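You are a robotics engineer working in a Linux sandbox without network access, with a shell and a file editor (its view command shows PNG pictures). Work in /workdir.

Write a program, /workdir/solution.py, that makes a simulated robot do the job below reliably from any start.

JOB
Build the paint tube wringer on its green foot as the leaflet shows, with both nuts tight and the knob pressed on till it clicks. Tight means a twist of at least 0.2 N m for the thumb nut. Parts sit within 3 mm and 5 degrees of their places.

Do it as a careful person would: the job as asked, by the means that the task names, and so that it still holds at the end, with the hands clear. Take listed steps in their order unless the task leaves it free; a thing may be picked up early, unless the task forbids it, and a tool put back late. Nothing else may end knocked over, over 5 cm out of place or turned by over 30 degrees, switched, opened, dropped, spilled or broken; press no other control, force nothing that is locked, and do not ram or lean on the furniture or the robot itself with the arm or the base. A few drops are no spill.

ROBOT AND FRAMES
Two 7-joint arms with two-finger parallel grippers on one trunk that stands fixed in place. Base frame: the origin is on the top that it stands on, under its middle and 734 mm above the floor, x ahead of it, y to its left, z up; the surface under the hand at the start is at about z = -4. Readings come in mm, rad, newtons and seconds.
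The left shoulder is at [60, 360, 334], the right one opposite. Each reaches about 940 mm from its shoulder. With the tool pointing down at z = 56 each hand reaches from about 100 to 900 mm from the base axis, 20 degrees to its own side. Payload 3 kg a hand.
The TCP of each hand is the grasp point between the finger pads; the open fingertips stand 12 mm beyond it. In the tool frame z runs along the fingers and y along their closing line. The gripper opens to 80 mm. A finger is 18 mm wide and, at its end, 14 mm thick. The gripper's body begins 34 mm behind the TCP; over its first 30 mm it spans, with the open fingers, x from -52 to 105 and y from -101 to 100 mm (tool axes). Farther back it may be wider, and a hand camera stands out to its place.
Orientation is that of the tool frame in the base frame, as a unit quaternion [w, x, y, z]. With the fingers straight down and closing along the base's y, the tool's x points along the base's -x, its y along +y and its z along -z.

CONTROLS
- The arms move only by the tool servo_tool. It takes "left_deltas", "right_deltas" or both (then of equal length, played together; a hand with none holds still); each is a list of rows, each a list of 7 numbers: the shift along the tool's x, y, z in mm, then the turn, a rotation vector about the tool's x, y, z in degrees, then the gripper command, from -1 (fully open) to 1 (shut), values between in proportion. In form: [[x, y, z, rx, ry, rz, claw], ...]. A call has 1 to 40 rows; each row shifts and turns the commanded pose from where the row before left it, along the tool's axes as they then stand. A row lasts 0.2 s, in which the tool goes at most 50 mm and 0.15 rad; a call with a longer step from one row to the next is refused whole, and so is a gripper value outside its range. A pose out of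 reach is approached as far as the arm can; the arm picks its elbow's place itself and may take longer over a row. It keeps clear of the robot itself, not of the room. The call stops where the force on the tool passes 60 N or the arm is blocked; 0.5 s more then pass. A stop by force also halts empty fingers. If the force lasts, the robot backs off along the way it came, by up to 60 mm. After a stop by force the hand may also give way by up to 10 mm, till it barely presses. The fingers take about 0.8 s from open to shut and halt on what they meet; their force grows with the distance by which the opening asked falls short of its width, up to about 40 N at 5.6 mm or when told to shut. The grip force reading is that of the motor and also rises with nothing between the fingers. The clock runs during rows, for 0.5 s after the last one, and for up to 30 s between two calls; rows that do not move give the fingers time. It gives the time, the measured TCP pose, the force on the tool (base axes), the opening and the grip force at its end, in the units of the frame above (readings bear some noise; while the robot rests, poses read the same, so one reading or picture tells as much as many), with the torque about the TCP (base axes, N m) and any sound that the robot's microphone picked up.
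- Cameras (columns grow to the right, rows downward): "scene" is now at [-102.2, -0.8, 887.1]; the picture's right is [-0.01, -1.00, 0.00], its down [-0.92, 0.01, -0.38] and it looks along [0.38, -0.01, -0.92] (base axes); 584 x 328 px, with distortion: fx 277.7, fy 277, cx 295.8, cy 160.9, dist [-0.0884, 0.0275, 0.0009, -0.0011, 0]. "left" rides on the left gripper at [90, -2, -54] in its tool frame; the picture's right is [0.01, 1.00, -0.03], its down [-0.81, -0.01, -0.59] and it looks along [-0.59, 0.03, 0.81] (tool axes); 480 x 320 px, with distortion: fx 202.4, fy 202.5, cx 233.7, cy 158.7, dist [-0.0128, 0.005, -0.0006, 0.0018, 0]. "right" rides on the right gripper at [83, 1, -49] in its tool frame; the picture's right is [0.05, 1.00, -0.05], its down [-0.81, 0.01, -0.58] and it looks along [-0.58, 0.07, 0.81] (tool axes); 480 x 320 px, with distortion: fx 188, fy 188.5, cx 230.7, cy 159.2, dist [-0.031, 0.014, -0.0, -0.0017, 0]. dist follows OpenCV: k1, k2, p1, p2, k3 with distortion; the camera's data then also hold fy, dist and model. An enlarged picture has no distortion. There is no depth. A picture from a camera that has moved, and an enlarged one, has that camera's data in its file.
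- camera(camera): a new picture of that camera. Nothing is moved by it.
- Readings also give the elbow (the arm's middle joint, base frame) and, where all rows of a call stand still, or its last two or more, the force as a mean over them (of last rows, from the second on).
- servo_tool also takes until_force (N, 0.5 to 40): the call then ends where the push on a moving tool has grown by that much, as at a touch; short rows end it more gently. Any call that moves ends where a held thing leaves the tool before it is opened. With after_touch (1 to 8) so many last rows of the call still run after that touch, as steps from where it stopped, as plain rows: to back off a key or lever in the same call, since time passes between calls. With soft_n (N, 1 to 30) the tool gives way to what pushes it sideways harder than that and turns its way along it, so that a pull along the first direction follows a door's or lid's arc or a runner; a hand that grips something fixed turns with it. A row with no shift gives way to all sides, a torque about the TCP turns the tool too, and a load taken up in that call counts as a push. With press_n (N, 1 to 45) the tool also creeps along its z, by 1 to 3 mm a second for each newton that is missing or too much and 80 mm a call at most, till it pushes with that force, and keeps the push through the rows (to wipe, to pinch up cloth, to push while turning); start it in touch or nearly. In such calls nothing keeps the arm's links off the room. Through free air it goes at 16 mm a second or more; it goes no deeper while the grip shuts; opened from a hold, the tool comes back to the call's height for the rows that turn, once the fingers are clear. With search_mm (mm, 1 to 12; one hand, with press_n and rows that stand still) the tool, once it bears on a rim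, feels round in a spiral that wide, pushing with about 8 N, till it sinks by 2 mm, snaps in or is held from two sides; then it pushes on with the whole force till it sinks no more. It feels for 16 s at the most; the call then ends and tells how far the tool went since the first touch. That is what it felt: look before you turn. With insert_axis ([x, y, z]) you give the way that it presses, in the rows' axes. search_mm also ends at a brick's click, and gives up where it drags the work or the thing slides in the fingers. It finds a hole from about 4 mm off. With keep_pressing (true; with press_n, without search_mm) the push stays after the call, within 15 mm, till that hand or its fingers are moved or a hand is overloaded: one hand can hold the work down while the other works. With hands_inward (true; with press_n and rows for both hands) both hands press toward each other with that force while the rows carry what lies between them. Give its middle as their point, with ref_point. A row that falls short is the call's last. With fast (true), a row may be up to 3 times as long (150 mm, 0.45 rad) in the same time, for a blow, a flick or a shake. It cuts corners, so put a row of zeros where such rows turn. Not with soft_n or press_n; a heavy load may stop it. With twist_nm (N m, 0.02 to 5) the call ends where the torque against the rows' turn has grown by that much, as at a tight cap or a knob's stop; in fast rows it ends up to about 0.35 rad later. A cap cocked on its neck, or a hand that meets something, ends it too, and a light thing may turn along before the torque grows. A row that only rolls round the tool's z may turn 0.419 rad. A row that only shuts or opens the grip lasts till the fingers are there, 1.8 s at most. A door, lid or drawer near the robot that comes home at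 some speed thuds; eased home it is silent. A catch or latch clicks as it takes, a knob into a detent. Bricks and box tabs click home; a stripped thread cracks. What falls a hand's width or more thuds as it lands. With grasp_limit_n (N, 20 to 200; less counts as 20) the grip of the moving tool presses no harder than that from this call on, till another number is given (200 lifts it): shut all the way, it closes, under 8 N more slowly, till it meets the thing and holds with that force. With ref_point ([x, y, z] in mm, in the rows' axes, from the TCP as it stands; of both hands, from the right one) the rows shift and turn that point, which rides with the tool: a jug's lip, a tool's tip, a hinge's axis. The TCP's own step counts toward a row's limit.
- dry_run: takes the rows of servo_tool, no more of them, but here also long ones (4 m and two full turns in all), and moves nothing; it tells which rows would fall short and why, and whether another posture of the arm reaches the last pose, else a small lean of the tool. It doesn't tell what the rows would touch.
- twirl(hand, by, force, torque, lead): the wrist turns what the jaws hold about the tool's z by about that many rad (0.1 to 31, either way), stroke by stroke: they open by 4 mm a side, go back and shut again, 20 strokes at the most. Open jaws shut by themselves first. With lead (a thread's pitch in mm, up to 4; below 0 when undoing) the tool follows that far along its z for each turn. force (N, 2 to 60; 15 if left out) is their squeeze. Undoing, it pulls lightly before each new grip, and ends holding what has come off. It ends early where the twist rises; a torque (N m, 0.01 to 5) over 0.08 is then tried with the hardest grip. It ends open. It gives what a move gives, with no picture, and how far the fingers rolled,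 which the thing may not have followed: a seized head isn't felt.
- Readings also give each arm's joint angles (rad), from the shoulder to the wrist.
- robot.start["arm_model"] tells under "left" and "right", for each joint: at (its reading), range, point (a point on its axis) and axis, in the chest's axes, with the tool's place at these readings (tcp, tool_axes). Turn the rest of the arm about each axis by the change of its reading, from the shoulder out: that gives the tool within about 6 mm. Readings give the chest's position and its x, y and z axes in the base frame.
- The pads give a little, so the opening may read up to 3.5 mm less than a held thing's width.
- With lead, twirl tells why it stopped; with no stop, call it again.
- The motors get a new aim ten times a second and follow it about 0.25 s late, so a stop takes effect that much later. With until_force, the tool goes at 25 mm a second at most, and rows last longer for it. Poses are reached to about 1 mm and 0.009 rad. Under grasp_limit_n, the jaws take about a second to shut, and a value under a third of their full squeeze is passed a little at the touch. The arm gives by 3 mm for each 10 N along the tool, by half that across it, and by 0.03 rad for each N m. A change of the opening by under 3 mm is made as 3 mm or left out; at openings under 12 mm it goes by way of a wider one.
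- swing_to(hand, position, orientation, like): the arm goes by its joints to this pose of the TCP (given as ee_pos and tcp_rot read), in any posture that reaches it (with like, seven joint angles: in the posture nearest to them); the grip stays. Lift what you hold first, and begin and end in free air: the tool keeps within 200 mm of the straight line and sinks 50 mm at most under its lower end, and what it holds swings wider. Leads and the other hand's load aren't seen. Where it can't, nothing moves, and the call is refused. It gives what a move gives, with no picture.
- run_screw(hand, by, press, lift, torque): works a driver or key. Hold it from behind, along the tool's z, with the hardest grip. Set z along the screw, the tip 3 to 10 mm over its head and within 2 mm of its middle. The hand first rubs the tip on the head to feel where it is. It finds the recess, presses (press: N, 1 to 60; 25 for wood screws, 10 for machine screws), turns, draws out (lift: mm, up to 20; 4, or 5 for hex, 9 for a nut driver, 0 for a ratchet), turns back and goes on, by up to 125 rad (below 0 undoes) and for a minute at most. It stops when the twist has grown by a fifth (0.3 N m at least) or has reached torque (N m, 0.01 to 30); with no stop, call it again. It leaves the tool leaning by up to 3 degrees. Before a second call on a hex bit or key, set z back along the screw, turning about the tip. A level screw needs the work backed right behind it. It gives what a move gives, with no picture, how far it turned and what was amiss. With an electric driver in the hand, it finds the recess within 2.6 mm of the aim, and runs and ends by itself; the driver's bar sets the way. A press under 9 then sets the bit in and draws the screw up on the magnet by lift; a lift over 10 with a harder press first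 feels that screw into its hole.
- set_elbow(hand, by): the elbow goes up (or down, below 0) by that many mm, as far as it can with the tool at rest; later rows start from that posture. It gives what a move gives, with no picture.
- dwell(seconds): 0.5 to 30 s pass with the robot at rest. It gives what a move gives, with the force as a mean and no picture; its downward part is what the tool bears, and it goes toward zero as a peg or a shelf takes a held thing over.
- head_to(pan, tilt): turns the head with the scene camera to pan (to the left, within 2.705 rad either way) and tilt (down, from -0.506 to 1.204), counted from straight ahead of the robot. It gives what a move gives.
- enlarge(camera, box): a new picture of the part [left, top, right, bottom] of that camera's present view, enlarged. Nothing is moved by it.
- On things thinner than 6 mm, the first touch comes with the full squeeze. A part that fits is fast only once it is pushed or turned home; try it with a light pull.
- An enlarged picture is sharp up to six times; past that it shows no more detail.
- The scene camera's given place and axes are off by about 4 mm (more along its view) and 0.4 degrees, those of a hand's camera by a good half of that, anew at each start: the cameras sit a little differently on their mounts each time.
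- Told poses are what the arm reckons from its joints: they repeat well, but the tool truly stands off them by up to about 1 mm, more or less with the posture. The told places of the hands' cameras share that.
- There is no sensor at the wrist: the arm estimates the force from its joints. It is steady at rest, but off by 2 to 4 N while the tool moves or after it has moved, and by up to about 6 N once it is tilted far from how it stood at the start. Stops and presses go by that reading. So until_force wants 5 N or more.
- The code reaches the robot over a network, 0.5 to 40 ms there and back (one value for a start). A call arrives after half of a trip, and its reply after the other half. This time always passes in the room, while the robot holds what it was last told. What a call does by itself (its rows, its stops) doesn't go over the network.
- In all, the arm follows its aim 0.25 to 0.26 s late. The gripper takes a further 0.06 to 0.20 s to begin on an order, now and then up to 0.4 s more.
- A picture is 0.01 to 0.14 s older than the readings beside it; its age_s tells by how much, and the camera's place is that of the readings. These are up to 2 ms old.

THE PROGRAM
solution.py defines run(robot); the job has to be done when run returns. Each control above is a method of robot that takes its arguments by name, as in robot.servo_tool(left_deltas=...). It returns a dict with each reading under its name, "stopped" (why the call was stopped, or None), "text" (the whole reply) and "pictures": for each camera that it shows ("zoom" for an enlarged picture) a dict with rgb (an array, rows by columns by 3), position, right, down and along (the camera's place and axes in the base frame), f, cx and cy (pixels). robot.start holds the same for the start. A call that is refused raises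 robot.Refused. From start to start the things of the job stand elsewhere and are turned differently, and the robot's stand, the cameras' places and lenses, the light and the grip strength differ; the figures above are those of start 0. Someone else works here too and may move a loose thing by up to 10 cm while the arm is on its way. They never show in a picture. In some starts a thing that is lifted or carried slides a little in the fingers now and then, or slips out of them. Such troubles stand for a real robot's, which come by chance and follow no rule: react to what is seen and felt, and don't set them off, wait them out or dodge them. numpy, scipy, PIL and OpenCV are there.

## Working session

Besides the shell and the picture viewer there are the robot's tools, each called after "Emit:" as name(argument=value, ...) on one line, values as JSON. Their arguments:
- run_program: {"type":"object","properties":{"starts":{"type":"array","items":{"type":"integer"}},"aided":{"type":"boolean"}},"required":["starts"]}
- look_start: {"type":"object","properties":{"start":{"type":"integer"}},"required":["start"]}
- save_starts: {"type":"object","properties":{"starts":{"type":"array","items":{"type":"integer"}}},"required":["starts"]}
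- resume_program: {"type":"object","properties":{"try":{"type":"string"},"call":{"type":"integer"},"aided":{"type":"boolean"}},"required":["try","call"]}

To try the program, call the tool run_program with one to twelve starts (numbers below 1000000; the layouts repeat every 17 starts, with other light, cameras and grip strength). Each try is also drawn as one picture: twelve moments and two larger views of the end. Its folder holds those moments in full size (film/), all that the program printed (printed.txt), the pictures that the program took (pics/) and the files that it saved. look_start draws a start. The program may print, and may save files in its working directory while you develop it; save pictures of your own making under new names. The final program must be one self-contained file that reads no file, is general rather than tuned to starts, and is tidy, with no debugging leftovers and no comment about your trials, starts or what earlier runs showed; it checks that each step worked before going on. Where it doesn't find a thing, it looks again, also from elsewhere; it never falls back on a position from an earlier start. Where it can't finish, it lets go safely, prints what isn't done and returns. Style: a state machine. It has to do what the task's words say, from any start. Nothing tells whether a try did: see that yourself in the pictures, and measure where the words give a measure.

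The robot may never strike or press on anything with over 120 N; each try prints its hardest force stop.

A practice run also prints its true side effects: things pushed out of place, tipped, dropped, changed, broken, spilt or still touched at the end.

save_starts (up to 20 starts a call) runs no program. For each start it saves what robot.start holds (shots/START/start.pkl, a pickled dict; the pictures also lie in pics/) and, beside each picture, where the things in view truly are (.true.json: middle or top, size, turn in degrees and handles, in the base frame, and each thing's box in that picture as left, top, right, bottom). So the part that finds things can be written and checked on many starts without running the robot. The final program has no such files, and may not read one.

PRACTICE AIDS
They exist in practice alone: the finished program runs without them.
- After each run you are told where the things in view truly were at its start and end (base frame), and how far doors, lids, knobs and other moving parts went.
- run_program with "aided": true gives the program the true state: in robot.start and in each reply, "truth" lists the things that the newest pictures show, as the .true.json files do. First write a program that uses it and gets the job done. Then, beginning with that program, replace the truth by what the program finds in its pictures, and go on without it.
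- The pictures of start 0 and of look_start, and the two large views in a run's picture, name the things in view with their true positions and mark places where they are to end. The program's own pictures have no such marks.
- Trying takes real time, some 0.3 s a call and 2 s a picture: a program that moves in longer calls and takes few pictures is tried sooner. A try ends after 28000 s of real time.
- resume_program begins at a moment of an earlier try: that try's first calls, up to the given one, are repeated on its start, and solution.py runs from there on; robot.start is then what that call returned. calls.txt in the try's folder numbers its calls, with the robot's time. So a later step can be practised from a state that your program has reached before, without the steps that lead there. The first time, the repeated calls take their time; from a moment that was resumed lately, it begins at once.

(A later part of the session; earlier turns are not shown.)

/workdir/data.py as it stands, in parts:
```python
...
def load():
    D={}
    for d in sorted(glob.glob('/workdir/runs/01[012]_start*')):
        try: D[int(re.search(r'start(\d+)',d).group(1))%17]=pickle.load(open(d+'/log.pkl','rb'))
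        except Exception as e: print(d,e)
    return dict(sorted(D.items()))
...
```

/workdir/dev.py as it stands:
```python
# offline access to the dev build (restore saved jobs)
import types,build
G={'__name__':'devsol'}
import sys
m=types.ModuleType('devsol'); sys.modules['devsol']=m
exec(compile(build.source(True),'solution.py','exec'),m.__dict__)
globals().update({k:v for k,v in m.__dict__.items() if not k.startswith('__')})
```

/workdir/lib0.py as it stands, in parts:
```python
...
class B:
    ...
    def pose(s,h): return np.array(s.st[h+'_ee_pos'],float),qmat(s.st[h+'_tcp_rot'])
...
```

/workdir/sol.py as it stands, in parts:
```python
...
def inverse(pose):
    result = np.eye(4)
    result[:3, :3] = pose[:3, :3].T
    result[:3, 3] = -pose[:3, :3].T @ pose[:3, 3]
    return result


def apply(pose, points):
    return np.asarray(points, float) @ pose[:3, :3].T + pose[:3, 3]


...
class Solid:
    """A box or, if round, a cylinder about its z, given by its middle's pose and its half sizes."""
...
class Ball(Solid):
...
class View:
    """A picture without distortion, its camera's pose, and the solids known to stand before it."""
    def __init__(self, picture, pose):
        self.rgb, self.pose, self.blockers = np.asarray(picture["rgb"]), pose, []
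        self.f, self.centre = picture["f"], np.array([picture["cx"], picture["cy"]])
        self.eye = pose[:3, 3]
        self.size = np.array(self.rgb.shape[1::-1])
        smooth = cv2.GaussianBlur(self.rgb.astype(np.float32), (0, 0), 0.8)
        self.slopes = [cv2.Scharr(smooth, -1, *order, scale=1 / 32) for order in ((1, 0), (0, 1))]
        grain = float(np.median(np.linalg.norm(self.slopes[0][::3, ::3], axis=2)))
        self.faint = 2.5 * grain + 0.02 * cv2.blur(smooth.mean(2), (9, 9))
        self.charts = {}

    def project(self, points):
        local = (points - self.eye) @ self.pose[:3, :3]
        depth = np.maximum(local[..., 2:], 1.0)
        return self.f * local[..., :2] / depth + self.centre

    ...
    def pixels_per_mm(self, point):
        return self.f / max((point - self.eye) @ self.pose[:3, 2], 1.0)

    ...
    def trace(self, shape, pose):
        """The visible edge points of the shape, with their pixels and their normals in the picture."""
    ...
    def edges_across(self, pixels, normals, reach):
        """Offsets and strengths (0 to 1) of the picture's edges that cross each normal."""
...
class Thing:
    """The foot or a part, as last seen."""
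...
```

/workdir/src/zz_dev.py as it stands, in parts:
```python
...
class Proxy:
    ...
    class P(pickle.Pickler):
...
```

```bash
cd /workdir; grep -H -E "(part|near|held|check) (drive|top) roller" runs/030_start*/log.txt | sed 's/runs.030_start//; s/.log.txt://; s/  */ /g' | cut -c1-100
```

```text
10 023 part drive roller d [ 0.5 -2.9 0.8] [-1.6 -0.2 -0.8] sup 0.72/163 
10 046 part drive roller d [1.6 1.3 1.4] [ 0.1 0. -0.1] sup 0.72/171 
10 047 part top roller d [8.2 1.4 1. ] [-1.1 -0.1 -0.4] sup 0.63/137 
10 048 near drive roller d [ 0. 0.6 -0.9] [0.4 0. 0. ] sup 0.57/161 
10 049 held drive roller d [-0.5 1.6 -1.4] [-0.3 -0. 0.2] sup 0.65/140 -0.586
10 050 held drive roller d [0.1 0.5 0.3] [-0. -0. -0.1] sup 0.58/140 -0.586
10 052 held drive roller d [-0. 0.1 -0.3] [ 0.1 0. -0. ] sup 0.63/111 -0.586
10 054 check drive roller d [ 0.3 -0.4 0.1] [0.4 0. 0.2] sup 0.59/141 
10 074 part top roller d [-1.3 1.9 -2.7] [-0.8 -0.1 -0.3] sup 0.63/157 
10 075 near top roller d [-0.3 1. 1.9] [0.7 0.1 0.2] sup 0.51/143 
10 076 held top roller d [-0.4 -1.2 -0.2] [1.5 0.2 0.1] sup 0.58/130 -0.586
10 077 held top roller d [-0.1 -0.4 -0.1] [-0.9 -0. 0.2] sup 0.47/128 -0.586
10 079 held top roller d [0.2 0.4 0.1] [ 0.8 0. -0.1] sup 0.63/98 -0.586
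10 081 check top roller d [-0.7 1.8 1.7] [ 0.4 0. -0.2] sup 0.72/131 
11 042 part drive roller d [ 1.3 1.4 -1.5] [1.2 0.3 0.1] sup 0.66/163 
11 043 part top roller d [6.9 2.6 1.3] [0.4 0.1 0.2] sup 0.58/143 
11 044 near drive roller d [-0.1 -0.2 -0.1] [-0.3 -0.1 0.1] sup 0.68/154 
11 045 held drive roller d [-0.2 -0.8 -0.8] [-1.3 -0.3 0. ] sup 0.69/99 -0.651
11 046 held drive roller d [-0.2 0. -0.1] [-0.1 -0. 0.1] sup 0.73/105 -0.651
11 048 held drive roller d [ 0.4 -0.1 0.3] [ 0.2 0. -0. ] sup 0.78/79 -0.651
11 050 check drive roller d [0.6 1.8 1.5] [ 0.1 0. -0.1] sup 0.78/149 
11 067 part top roller d [-0.3 -1.3 1.4] [-0.4 -0.1 0. ] sup 0.65/153 
11 068 part top roller d [-0.3 1.3 -0.8] [1.1 0.3 0.2] sup 0.74/153 
11 069 near top roller d [ 0. -0. 0.] [-0.4 -0.1 -0. ] sup 0.66/145 
11 070 held top roller d [-0.3 0.2 -0.2] [-0.6 -0.2 -0.2] sup 0.64/125 -0.651
11 071 held top roller d [-0.2 0.1 0. ] [-0.3 -0. -0. ] sup 0.64/125 -0.651
11 073 held top roller d [-0.2 -0.3 0.8] [-0.6 -0.1 -0.3] sup 0.65/74 -0.651
11 075 check top roller d [-1.1 1.8 2.1] [0.7 0.1 0.5] sup 0.78/133 
12 045 part drive roller d [-1.9 -2.6 -2.4] [0.2 0.1 0.8] sup 0.65/170 
12 047 part top roller d [-2.8 -0.1 3.8] [ 0.9 0.4 -0.6] sup 0.78/146 
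12 048 near drive roller d [-0.7 1.7 4.6] [-0.6 -0.3 -0.3] sup 0.57/162 
12 049 part drive roller d [-0.7 0.5 3.3] [ 0.9 0.4 -0.3] sup 0.64/157 
12 051 part top roller d [-0.8 -0.3 -1.1] [-0.7 -0.3 0.3] sup 0.62/153 
12 052 near drive roller d [-0.2 0.4 -0.7] [0. 0. 0.2] sup 0.65/143 
12 053 held drive roller d [-1.7 -0.3 -0.8] [-0.8 -0.3 -0.3] sup 0.60/123 -1.185
12 054 held drive roller d [-0.7 -1.2 -2.1] [ 1.3 0.2 -0.6] sup 0.57/130 -1.285
12 056 held drive roller d [0.2 0.2 0.3] [-0.1 -0. 0.3] sup 0.73/64 -1.285
12 058 check drive roller d [ 1.2 -0.3 1.2] [ 1. 0.1 -0.1] sup 0.54/130 
12 079 part top roller d [-0.3 -0.1 0.6] [0.2 0.1 0.4] sup 0.66/156 
12 080 near top roller d [-0.1 -0.2 0.1] [ 0. 0. -0.1] sup 0.57/145 
12 081 held top roller d [-0.2 0.8 1.1] [-0.6 -0.3 -0. ] sup 0.63/112 -1.185
12 082 held top roller d [ 0.1 -0.2 -0.2] [-0. -0. 0.] sup 0.60/113 -1.185
12 084 held top roller d [-0.3 -0.5 -0.9] [ 1.1 0.1 -0.4] sup 0.51/77 -1.185
12 086 check top roller d [ 0.1 -1.2 0.8] [-0.2 -0. 0. ] sup 0.70/130 
13 043 part drive roller d [-0.6 -0.1 5.3] [-0.2 0.1 -0.3] sup 0.74/154 
13 044 part top roller d [-1.1 0.2 4.2] [ 0.1 -0.1 0.3] sup 0.68/149 
13 045 near drive roller d [-0.2 -0.3 -0.3] [-0.4 0.2 -0. ] sup 0.69/142 
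13 046 held drive roller d [-0.3 -0.7 -0.3] [-0.1 0. -0. ] sup 0.65/123 -0.61
13 047 held drive roller d [ 0. -0. 0.1] [0. 0. 0.] sup 0.56/123 -0.61
13 049 held drive roller d [-0. 0.5 -0.2] [-1.2 -0. 1.1] sup 0.66/66 -0.61
13 051 check drive roller d [-1.1 1.3 1. ] [ 0.3 0. -0. ] sup 0.67/131 
13 069 part top roller d [ 0.1 -1.1 -0. ] [-1.1 0.4 -0.7] sup 0.65/153 
13 070 near top roller d [-0.5 -1.8 0.6] [ 0.3 -0.1 -0. ] sup 0.57/143 
13 071 held top roller d [ 0.6 2.3 -0.8] [ 0. -0. 0.1] sup 0.51/93 -0.61
13 072 held top roller d [ 0. -0. -0.] [-0.4 -0. -0.2] sup 0.60/92 -0.61
13 074 held top roller d [ 0.4 -0.5 -0. ] [ 0.1 -0. -0.2] sup 0.47/68 -0.61
13 076 check top roller d [-0.2 2.1 0.5] [-0.5 -0. 0.3] sup 0.68/131 
14 041 part drive roller d [ 2.9 2.3 -2.8] [ 0.2 -0. 0.1] sup 0.62/171 
14 042 near drive roller d [0.1 0.2 0. ] [-0.3 0.1 -0. ] sup 0.60/162 
14 043 held drive roller d [-0.1 -0.6 -1.4] [-0.2 0.1 -0. ] sup 0.61/142 -0.633
14 044 held drive roller d [-0.5 1. -0.2] [-0.7 -0. 0.5] sup 0.56/143 -0.633
14 046 held drive roller d [0.7 0.2 0.4] [ 0. -0. -0.2] sup 0.59/90 -0.633
14 048 check drive roller d [0.3 0.2 1.5] [-0.8 -0. -0.1] sup 0.70/150 
14 065 part top roller d [ 9.6 10.6 1.3] [ 0.1 -0.1 0.4] sup 0.33/153 
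14 078 part top roller d [ 0.5 1.2 -1.2] [-1.4 0.3 -0.4] sup 0.66/157 
14 080 near top roller d [-0. 0.6 1.6] [ 0.2 -0. 0.1] sup 0.60/143 
14 081 held top roller d [ 0.1 -0.7 -0.4] [ 1.4 -0.3 0.1] sup 0.49/124 -0.633
14 082 held top roller d [-0. 0.1 0.1] [-0.2 -0. 0.2] sup 0.56/124 -0.633
14 084 held top roller d [-0.1 0. 0.1] [-0. -0. -0.] sup 0.60/82 -0.633
14 086 check top roller d [-0.2 -0.1 -2.5] [1.6 0. 0. ] sup 0.63/116 
15 039 part drive roller d [-1.4 -0.5 1.6] [-1.3 -0.1 -0.2] sup 0.61/163 
15 041 near drive roller d [0.2 0.1 1. ] [-0.2 -0. -0.1] sup 0.61/156 
15 042 held drive roller d [-0.5 0.5 -0.9] [ 1.6 0.1 -0.3] sup 0.69/119 -0.518
15 043 held drive roller d [ 0. -0. -0.5] [ 0.8 0.1 -0. ] sup 0.72/121 -0.518
15 045 held drive roller d [-0.2 0.6 0.6] [0.1 0. 0.2] sup 0.69/98 -0.518
15 047 check drive roller d [ 0.5 1.6 -0.3] [-0.6 -0.1 -0.1] sup 0.59/140 
15 065 part top roller d [-0.3 2. -0.2] [1.1 0.1 0. ] sup 0.75/157 
15 066 near top roller d [ 0.1 -0.1 0.8] [-0.2 -0. -0.1] sup 0.55/146 
15 067 held top roller d [-0.1 0.2 0.5] [-0.9 -0. 0. ] sup 0.66/126 -0.718
15 068 held top roller d [ 0.6 0.2 -2. ] [-2.5 -0.3 -0.7] sup 0.69/125 -0.718
15 070 held top roller d [ 0.6 -0.7 -0.5] [0.7 0.1 0.2] sup 0.56/77 -0.718
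15 072 check top roller d [-0.5 1.6 1.3] [0.5 0.1 0.6] sup 0.84/135 
16 044 part drive roller d [-2.5 -4.5 -5.7] [-0.8 0.1 -1.8] sup 0.64/175 
16 046 part top roller d [-0.7 -2.3 2.5] [-0.7 0.1 -1.2] sup 0.71/155 
16 047 near drive roller d [0.5 0.9 3.5] [-0.2 0. 0.2] sup 0.55/161 
16 048 held drive roller d [-0. -0.1 1. ] [ 4.2 -0.6 -0.3] sup 0.47/144 -0.53
16 049 held drive roller d [-0.1 -0.1 0.9] [ 0.7 -0.1 -0.3] sup 0.46/140 -0.53
16 051 held drive roller d [-0.4 -0.7 1.6] [-2.3 0.3 -0.7] sup 0.51/92 -0.93
16 053 check drive roller d [-0. -1.3 1.6] [-0. 0. -0.2] sup 0.72/133 
16 071 part top roller d [ 0.2 1.4 -1.1] [ 1.7 -0.2 0.1] sup 0.71/157 
16 072 near top roller d [-0.1 -0.1 0.6] [-0.2 0. -0. ] sup 0.55/147 
16 073 held top roller d [ 0.5 -0.3 1.2] [-0.9 0.1 -0.2] sup 0.68/125 -0.93
16 074 held top roller d [0.3 0.4 0.2] [ 0.2 -0. 0.1] sup 0.64/123 -0.93
16 076 held top roller d [-0.2 0.3 0.4] [ 0.7 -0.1 0.2] sup 0.69/98 -0.93
16 078 check top roller d [-0.8 2.4 1. ] [ 0.6 -0.1 0.1] sup 0.83/136 
19 055 part drive roller d [-4.9 7.1 0.7] [1.4 0.6 0.4] sup 0.78/176 
19 066 part drive roller d [-0.2 -0.9 -1.4] [-1.5 -0.7 -0.2] sup 0.63/176 
19 067 part top roller d [-4.4 7.1 -0.6] [ 0.5 0.2 -0.1] sup 0.75/159 
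19 068 near drive roller d [0.1 0.1 0.8] [0.4 0.2 0.2] sup 0.46/162 
19 069 held drive roller d [0.5 0.6 2.2] [ 1.2 0.6 -0.2] sup 0.68/127 -0.711
19 070 held drive roller d [-0.5 0.9 -1.8] [ 0.2 -0. -0.2] sup 0.57/128 -1.111
19 072 held drive roller d [0.5 1.5 1.3] [ 2.6 -0.2 -0.8] sup 0.62/85 -1.111
19 074 check drive roller d [-0.5 -1.2 1.4] [-0.2 0. -0.2] sup 0.63/152 
19 103 part top roller d [2.1 1.6 0.6] [0.8 0.4 0.5] sup 0.67/158 
19 105 near top roller d [ 0.6 -1.4 1.4] [-0.5 -0.2 -0. ] sup 0.57/146 
19 106 held top roller d [-0.6 1.9 -0.3] [ 0.5 0.3 -0.1] sup 0.68/113 -1.111
19 107 held top roller d [ 0.3 -0.2 -0.2] [-0.7 0. 0.1] sup 0.64/114 -1.111
19 109 held top roller d [-0. -0.1 -0.1] [ 0.4 -0. 0.2] sup 0.66/74 -1.111
19 111 check top roller d [ 0. 1.3 -2.5] [ 0.6 -0. 0.1] sup 0.68/109 
22 041 part drive roller d [ 3.2 -3.3 0.6] [141.2 -1.1 108.3] sup 0.67/146 
22 042 part drive roller d [ 0.2 2. -0.9] [-155.8 3.6 90. ] sup 0.68/165 
22 043 part drive roller d [ 0.2 -0.6 1. ] [-1.5 0. -0. ] sup 0.66/164 
22 044 near drive roller d [-0.1 -0.1 -0.1] [ 0.4 -0. -0. ] sup 0.64/156 
22 045 held drive roller d [ 0.1 1.2 -0.7] [ 1.1 -0. 0.9] sup 0.60/122 -0.923
22 046 held drive roller d [-0. -0.2 0.3] [-0.3 0. 0. ] sup 0.68/123 -0.923
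22 048 held drive roller d [-0.2 0.6 0.6] [-0.4 0. -0.2] sup 0.50/97 -0.923
22 050 check drive roller d [-0.2 1.2 2.6] [ 0.5 -0. -0.2] sup 0.78/143 
22 067 part top roller d [ 1. -2.4 2.6] [-1.4 -0.1 1. ] sup 0.68/157 
22 069 near top roller d [ 0. -0.1 -0. ] [ 0.3 0. -0.2] sup 0.62/148 
22 070 held top roller d [-1.3 1.5 -2. ] [ 1.9 0.1 -0.3] sup 0.52/124 -0.923
22 071 held top roller d [0.3 1.1 2.3] [ 1.3 -0. 0. ] sup 0.66/123 -0.923
22 073 held top roller d [0.2 0.3 0.1] [-0.3 0. -0. ] sup 0.63/101 -0.923
22 075 check top roller d [0.9 0.5 1.7] [ 0.5 -0. -0.3] sup 0.72/142 
7 042 part drive roller d [ 4.7 -0.2 -0.6] [ 0.9 0.1 -0.1] sup 0.63/163 
7 043 near drive roller d [-0.3 -0.1 0.5] [-0.7 -0.1 -0.1] sup 0.60/154 
7 044 held drive roller d [-0.6 -0.3 -2.3] [ 0.4 0.1 -0.2] sup 0.61/124 -0.674
7 045 held drive roller d [ 0.3 -0.4 -0.3] [-0.2 -0. -0.2] sup 0.48/126 -0.674
7 047 held drive roller d [-0.2 0.3 -0.1] [0.7 0.1 0. ] sup 0.77/71 -0.674
7 049 check drive roller d [0.8 1.8 2.5] [ 0.5 0.1 -0.2] sup 0.71/146 
7 066 part top roller d [ 3.2 -2.7 0.5] [-0.5 -0.1 -0.5] sup 0.63/154 
7 067 near top roller d [-0.1 0.7 -0.5] [0.3 0. 0.1] sup 0.58/144 
7 068 held top roller d [ 0.1 0.8 -0.7] [-0.5 -0.1 -0.2] sup 0.59/108 -0.674
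7 069 held top roller d [-0. 0.7 0.1] [-0.9 -0.1 0.2] sup 0.41/109 -0.674
7 071 held top roller d [-0.2 0.8 0.5] [ 3.3 0.4 -1.1] sup 0.42/64 -0.674
7 073 check top roller d [ 0.8 -2.6 1.1] [0.1 0. 0.3] sup 0.68/132 
8 063 part drive roller d [1.2 0.9 0.3] [ 1.1 -0.6 -0.3] sup 0.67/172 
8 064 part top roller d [ 0.2 -0.1 3.1] [-0.4 0.2 -0.4] sup 0.57/146 
8 065 near drive roller d [-0.2 -0.3 0.9] [-0.3 0.2 -0.1] sup 0.49/162 
8 066 part drive roller d [ 1.3 -1. 3.2] [-0.3 0.2 -0.2] sup 0.74/159 
8 067 part top roller d [1.1 0.9 1.6] [ 0.2 -0.1 -0.2] sup 0.69/151 
8 068 near drive roller d [0.5 0.1 0.4] [-0.2 0.1 -0.2] sup 0.59/143 
8 069 held drive roller d [-0.4 -0.3 1.7] [-2.6 1.7 2.7] sup 0.39/121 -1.021
8 070 held drive roller d [-0.2 -0.6 0.1] [-0.9 0.1 0.3] sup 0.37/122 -1.021
8 072 held drive roller d [-0.4 0.9 0.3] [-1.7 0.1 -0. ] sup 0.58/81 -1.021
8 073 held drive roller d [-0.4 -0.5 -0. ] [-0.4 0. -0. ] sup 0.42/127 -1.021
8 074 held drive roller d [ 0.5 0. -2.3] [ 1.9 -0.1 -0. ] sup 0.62/121 -1.321
8 076 held drive roller d [ 0.4 -0.3 -0.3] [ 0.2 -0. 0.1] sup 0.54/49 -1.021
8 078 check drive roller d [-0.4 -0.4 0.7] [-0.2 0. -0.2] sup 0.58/136 
8 096 part top roller d [-1.6 -1.8 -1. ] [-0.7 0.4 0.1] sup 0.70/158 
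8 097 near top roller d [-0.1 -0.4 -0.6] [-0.4 0.3 0. ] sup 0.39/144 
8 098 held top roller d [ 0.4 -0. 1.7] [ 1.2 -0.8 -0.1] sup 0.63/112 -1.021
8 099 held top roller d [-0.3 -0.2 -0. ] [ 0. -0. -0.] sup 0.57/113 -1.021
8 101 held top roller d [-0.2 -0.3 0.8] [-3. 0.2 -0.1] sup 0.58/91 -1.021
8 103 check top roller d [0.5 1.7 1.6] [ 0.3 -0. 0.1] sup 0.72/141 
9 042 part drive roller d [ 2.1 -2.3 1.9] [ 0.1 0. -1. ] sup 0.68/169 
9 044 part top roller d [ 7.5 -2.2 2.7] [-0.7 -0.1 -4. ] sup 0.65/159 
9 045 near drive roller d [-0. -0.7 -1.6] [-1.4 -0.1 -0.1] sup 0.51/162 
9 046 held drive roller d [-0.1 0.1 1.8] [ 1. 0.1 -0. ] sup 0.69/116 -1.073
9 047 held drive roller d [-0.4 -0.2 0. ] [-0.3 0. 0.1] sup 0.67/114 -1.073
9 049 held drive roller d [ 0.5 0.3 -0.3] [ 0.5 -0. -0.1] sup 0.67/82 -1.073
9 051 check drive roller d [-0.3 -0.7 -0.3] [ 0.9 -0.1 0.3] sup 0.71/143 
9 068 part top roller d [-0.7 1.5 -0.6] [1.6 0.1 0.3] sup 0.68/153 
9 069 near top roller d [-0.2 -0.4 1.2] [-0.9 -0.1 -0.1] sup 0.63/144 
9 070 held top roller d [-0.3 0.4 0.8] [0.5 0. 0.1] sup 0.68/104 -1.073
9 071 held top roller d [ 0.2 -0.3 -0.1] [-0.2 0. 0.1] sup 0.68/104 -1.073
9 073 held top roller d [ 0.1 -0.2 0.2] [ 0.4 -0. -0.2] sup 0.68/65 -0.973
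9 075 check top roller d [ 1.1 -0.4 1.3] [-1. 0.1 0.2] sup 0.72/132 
```

```bash
cd /workdir; cat > notes.py <<'EOF'
from dev import *
import dev, pickle, glob
def load_note(p):
    d=pickle.load(open(p,'rb')); vs=[]
    for v in d['views']:
        w=View(dict(rgb=cv2.imdecode(v['png'],1),f=v['f'],cx=v['cx'],cy=v['cy']),v['pose'])
        w.blockers=[Ball(*P[:3,3],h[0]) if b else Solid(P,h,r) for b,P,h,r in v['blockers']]; vs.append(w)
    d['views']=vs; d['thing']=Thing(eval(d['kind']),d['pose'],d['scale']); return d
def draw(view,shape=None,pose=None,k=2):
    im=np.uint8(np.clip(view.rgb[...,::-1]*max(1,110/view.rgb.mean()),0,255)); im=cv2.resize(im,None,fx=k,fy=k,interpolation=cv2.INTER_CUBIC)
    if shape is not None:
        _,px,n=view.trace(shape,pose)
        if len(px):
            near=max(0.9,0.25*view.pixels_per_mm(pose[:3,3])); o,s=view.edges_across(px,n,math.ceil(near)); g=np.minimum(2*(s*(abs(o)<near)).max(1),1)
            for u,gg in zip(px,g): cv2.circle(im,tuple(np.round(((u+.5)*k-.5)*8).astype(int).tolist()),int(5*k),(0,255,0) if gg>.5 else (0,0,255),-1,cv2.LINE_AA,3)
    return im
def sheet(ims,cols,out='/tmp/s.png'):
    h=max(i.shape[0] for i in ims); w=max(i.shape[1] for i in ims); S=np.zeros((h*math.ceil(len(ims)/cols),w*cols,3),np.uint8)
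    for k,i in enumerate(ims): S[k//cols*h:k//cols*h+i.shape[0],k%cols*w:k%cols*w+i.shape[1]]=i
    cv2.imwrite(out,S)
EOF
python3 - <<'EOF'
from notes import *
ims=[]
for s,n in ((12,45),(12,48),(10,75),(7,69)):
    d=load_note('runs/030_start%d/n%03d.pkl'%(s,n)); ims.append(draw(d['views'][0],d['thing'].shape,d['pose']))
sheet(ims,2)
EOF
```

```text
(no output)
```

View /tmp/s.png

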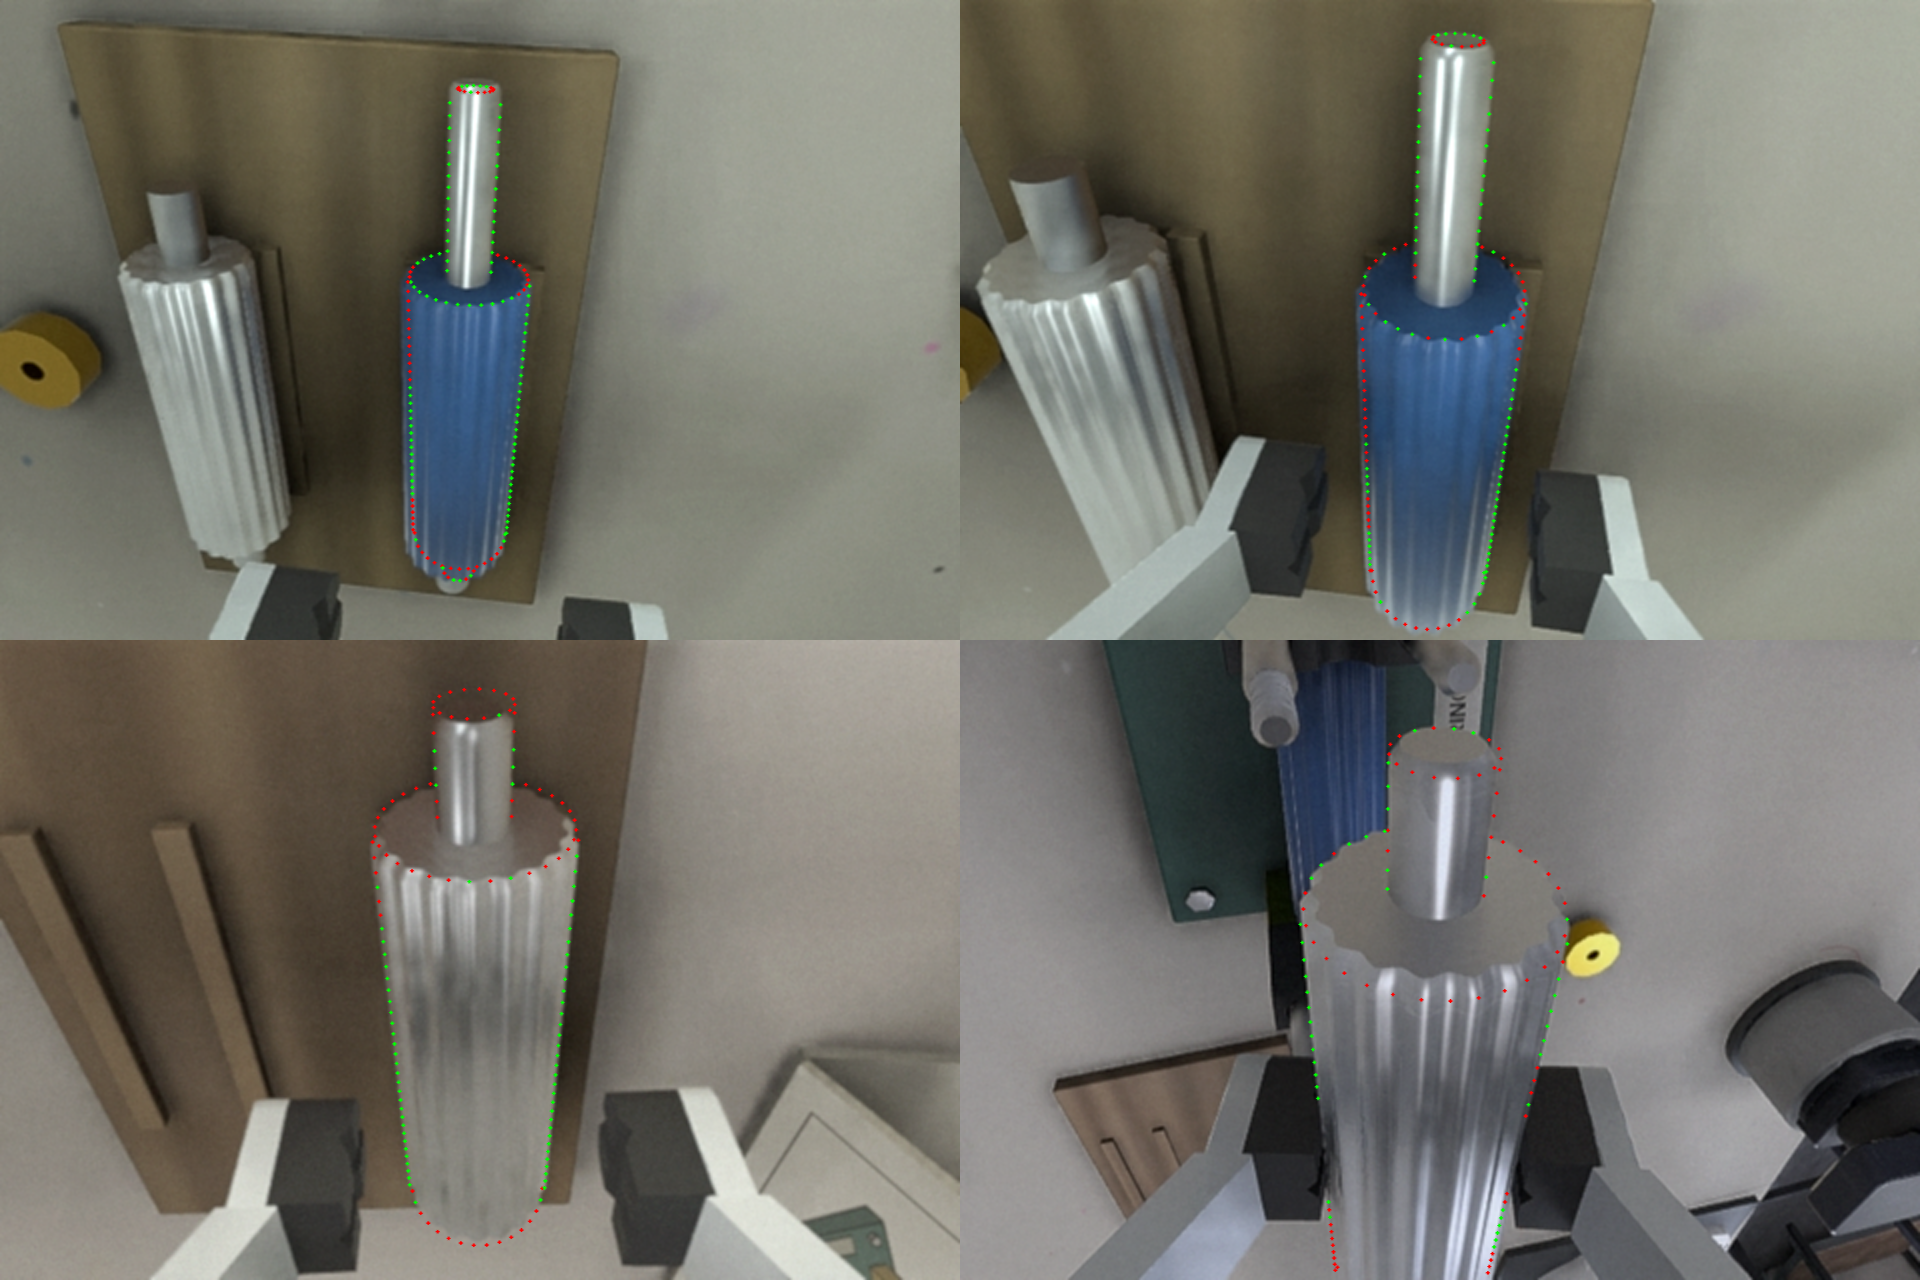

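```bash
cd /workdir; grep -H -E "scan_(steel|blue)" runs/030_start*/log.txt | sed 's/runs.030_start//; s/.log.txt://; s/  */ /g' | awk '{print $1,$2,$3,$(NF-1)}' | tr '\n' ';' | cut -c1-2500; python3 - <<'EOF'
from notes import *
ims=[]
for s,n in ((22,41),(14,65),(8,69),(8,97),(16,48),(10,47)):
    d=load_note('runs/030_start%d/n%03d.pkl'%(s,n)); ims.append(draw(d['views'][0],d['thing'].shape,d['pose'],1.3))
sheet(ims,3)
EOF
```

```text
10 009 scan_blue 0.71/185;10 013 scan_steel 0.58/167;10 014 scan_steel 0.81/48;10 015 scan_steel 0.34/115;11 009 scan_blue 0.80/188;11 014 scan_steel 0.61/166;11 015 scan_steel 0.81/64;11 016 scan_steel 0.66/74;12 013 scan_steel 0.36/166;12 014 scan_steel 0.45/170;12 015 scan_steel 0.43/170;12 016 scan_blue 0.76/182;12 018 scan_steel 0.70/164;12 019 scan_steel 0.77/40;12 020 scan_steel 0.63/84;13 009 scan_blue 0.81/181;13 013 scan_steel 0.73/164;13 014 scan_steel 0.34/90;13 015 scan_steel 0.30/103;14 010 scan_steel 0.38/125;14 011 scan_steel 0.35/120;14 012 scan_steel 0.51/155;14 013 scan_blue 0.69/178;14 069 scan_steel 0.32/152;14 070 scan_steel 0.28/152;14 071 scan_steel 0.23/135;14 072 scan_steel 0.39/124;14 073 scan_steel 0.34/126;14 074 scan_steel 0.36/120;14 075 scan_steel 0.65/154;14 076 scan_steel 0.55/90;14 077 scan_steel 0.48/89;15 009 scan_blue 0.71/184;15 014 scan_steel 0.49/165;15 015 scan_steel 1.00/33;15 016 scan_steel 0.67/55;16 009 scan_blue 0.73/184;16 014 scan_steel 0.72/165;16 015 scan_steel 0.37/130;16 016 scan_steel 0.64/36;19 008 scan_blue 0.77/184;19 011 scan_steel 0.80/166;19 012 scan_steel 0.49/164;19 013 scan_steel 0.27/165;22 009 scan_blue 0.64/184;22 013 scan_steel 0.50/165;22 014 scan_steel 0.69/60;22 015 scan_steel 0.48/119;7 009 scan_blue 0.80/178;7 011 scan_steel 0.78/154;7 012 scan_steel 0.52/80;7 013 scan_steel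 0.28/69;8 009 scan_blue 0.70/184;8 013 scan_steel 0.72/166;8 014 scan_steel 0.62/68;8 015 scan_steel 0.53/153;9 009 scan_blue 0.69/187;9 014 scan_steel 0.50/167;9 015 scan_steel 0.65/84;9 016 scan_steel 0.74/72;
```

View /tmp/s.png

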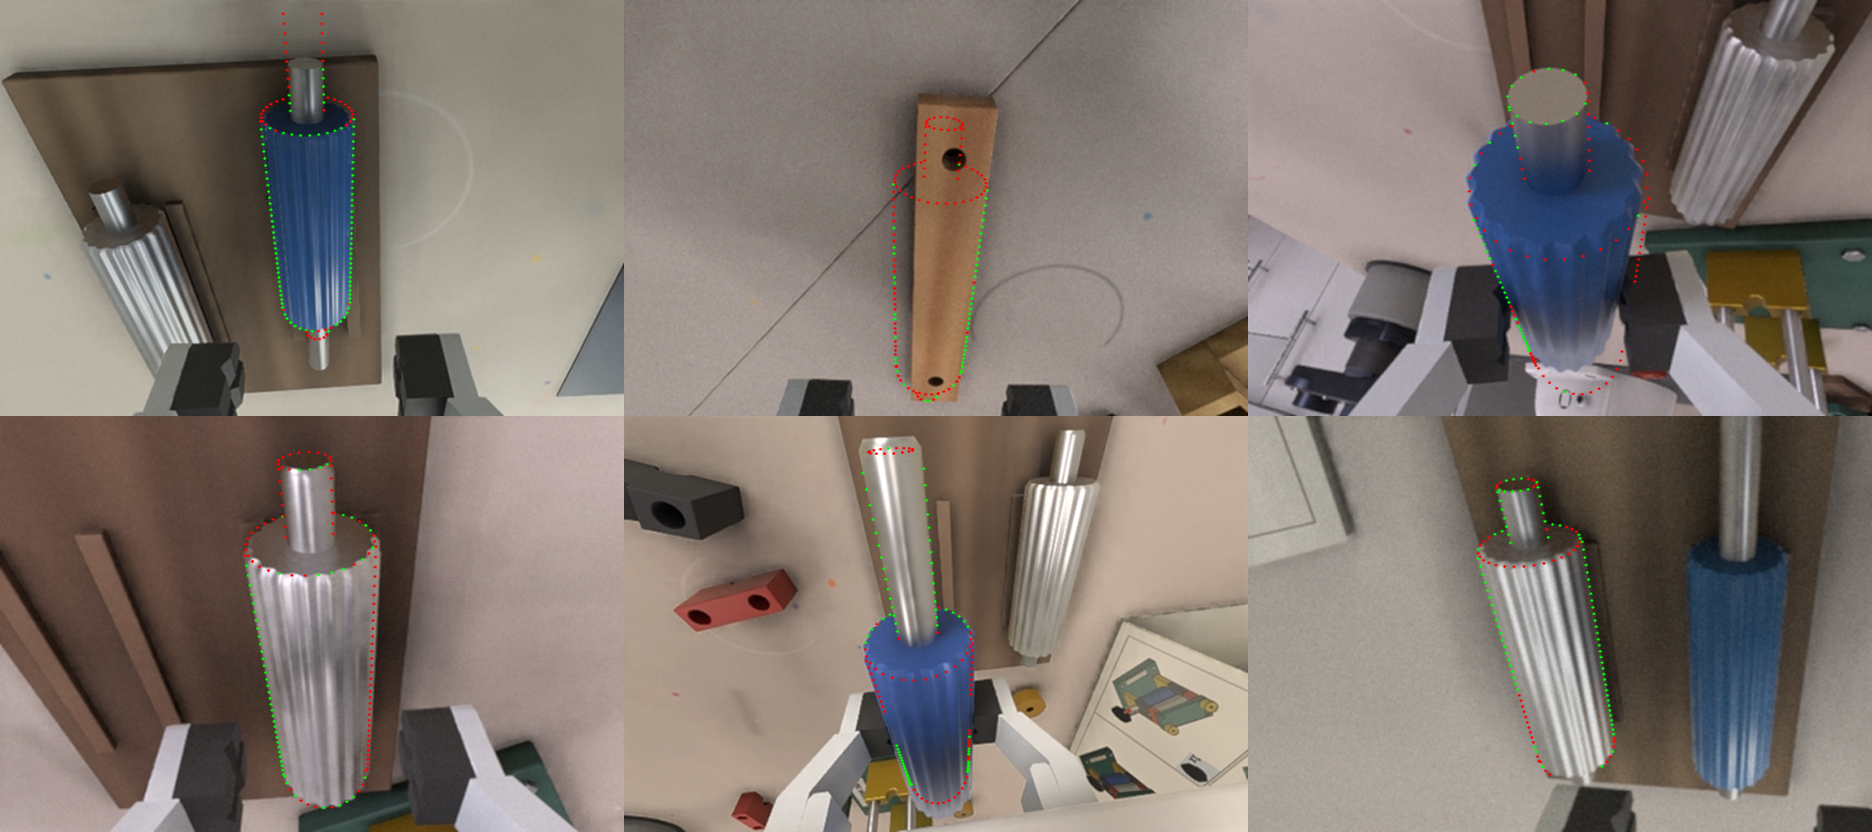

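```bash
cd /workdir; python3 - <<'EOF'
from notes import *
ims=[]
for s,n in ((7,69),(8,69),(12,48),(8,97)):
    d=load_note('runs/030_start%d/n%03d.pkl'%(s,n)); v=d['views'][0]; P=d['pose']; sc=d['scale']
    e=apply(inverse(P),v.eye); z=43*sc*np.sign(e[2])
    t=np.linspace(-18,18,450)*sc; G=np.stack([*np.meshgrid(t,t),np.full((450,450),z)],-1)
    px=v.project(apply(P,G)).astype(np.float32)
    im=cv2.remap(v.rgb,px,None,cv2.INTER_CUBIC)[...,::-1]; ims.append(cv2.normalize(im,None,0,255,cv2.NORM_MINMAX))
sheet(ims,4)
EOF
```

```text
(no output)
```

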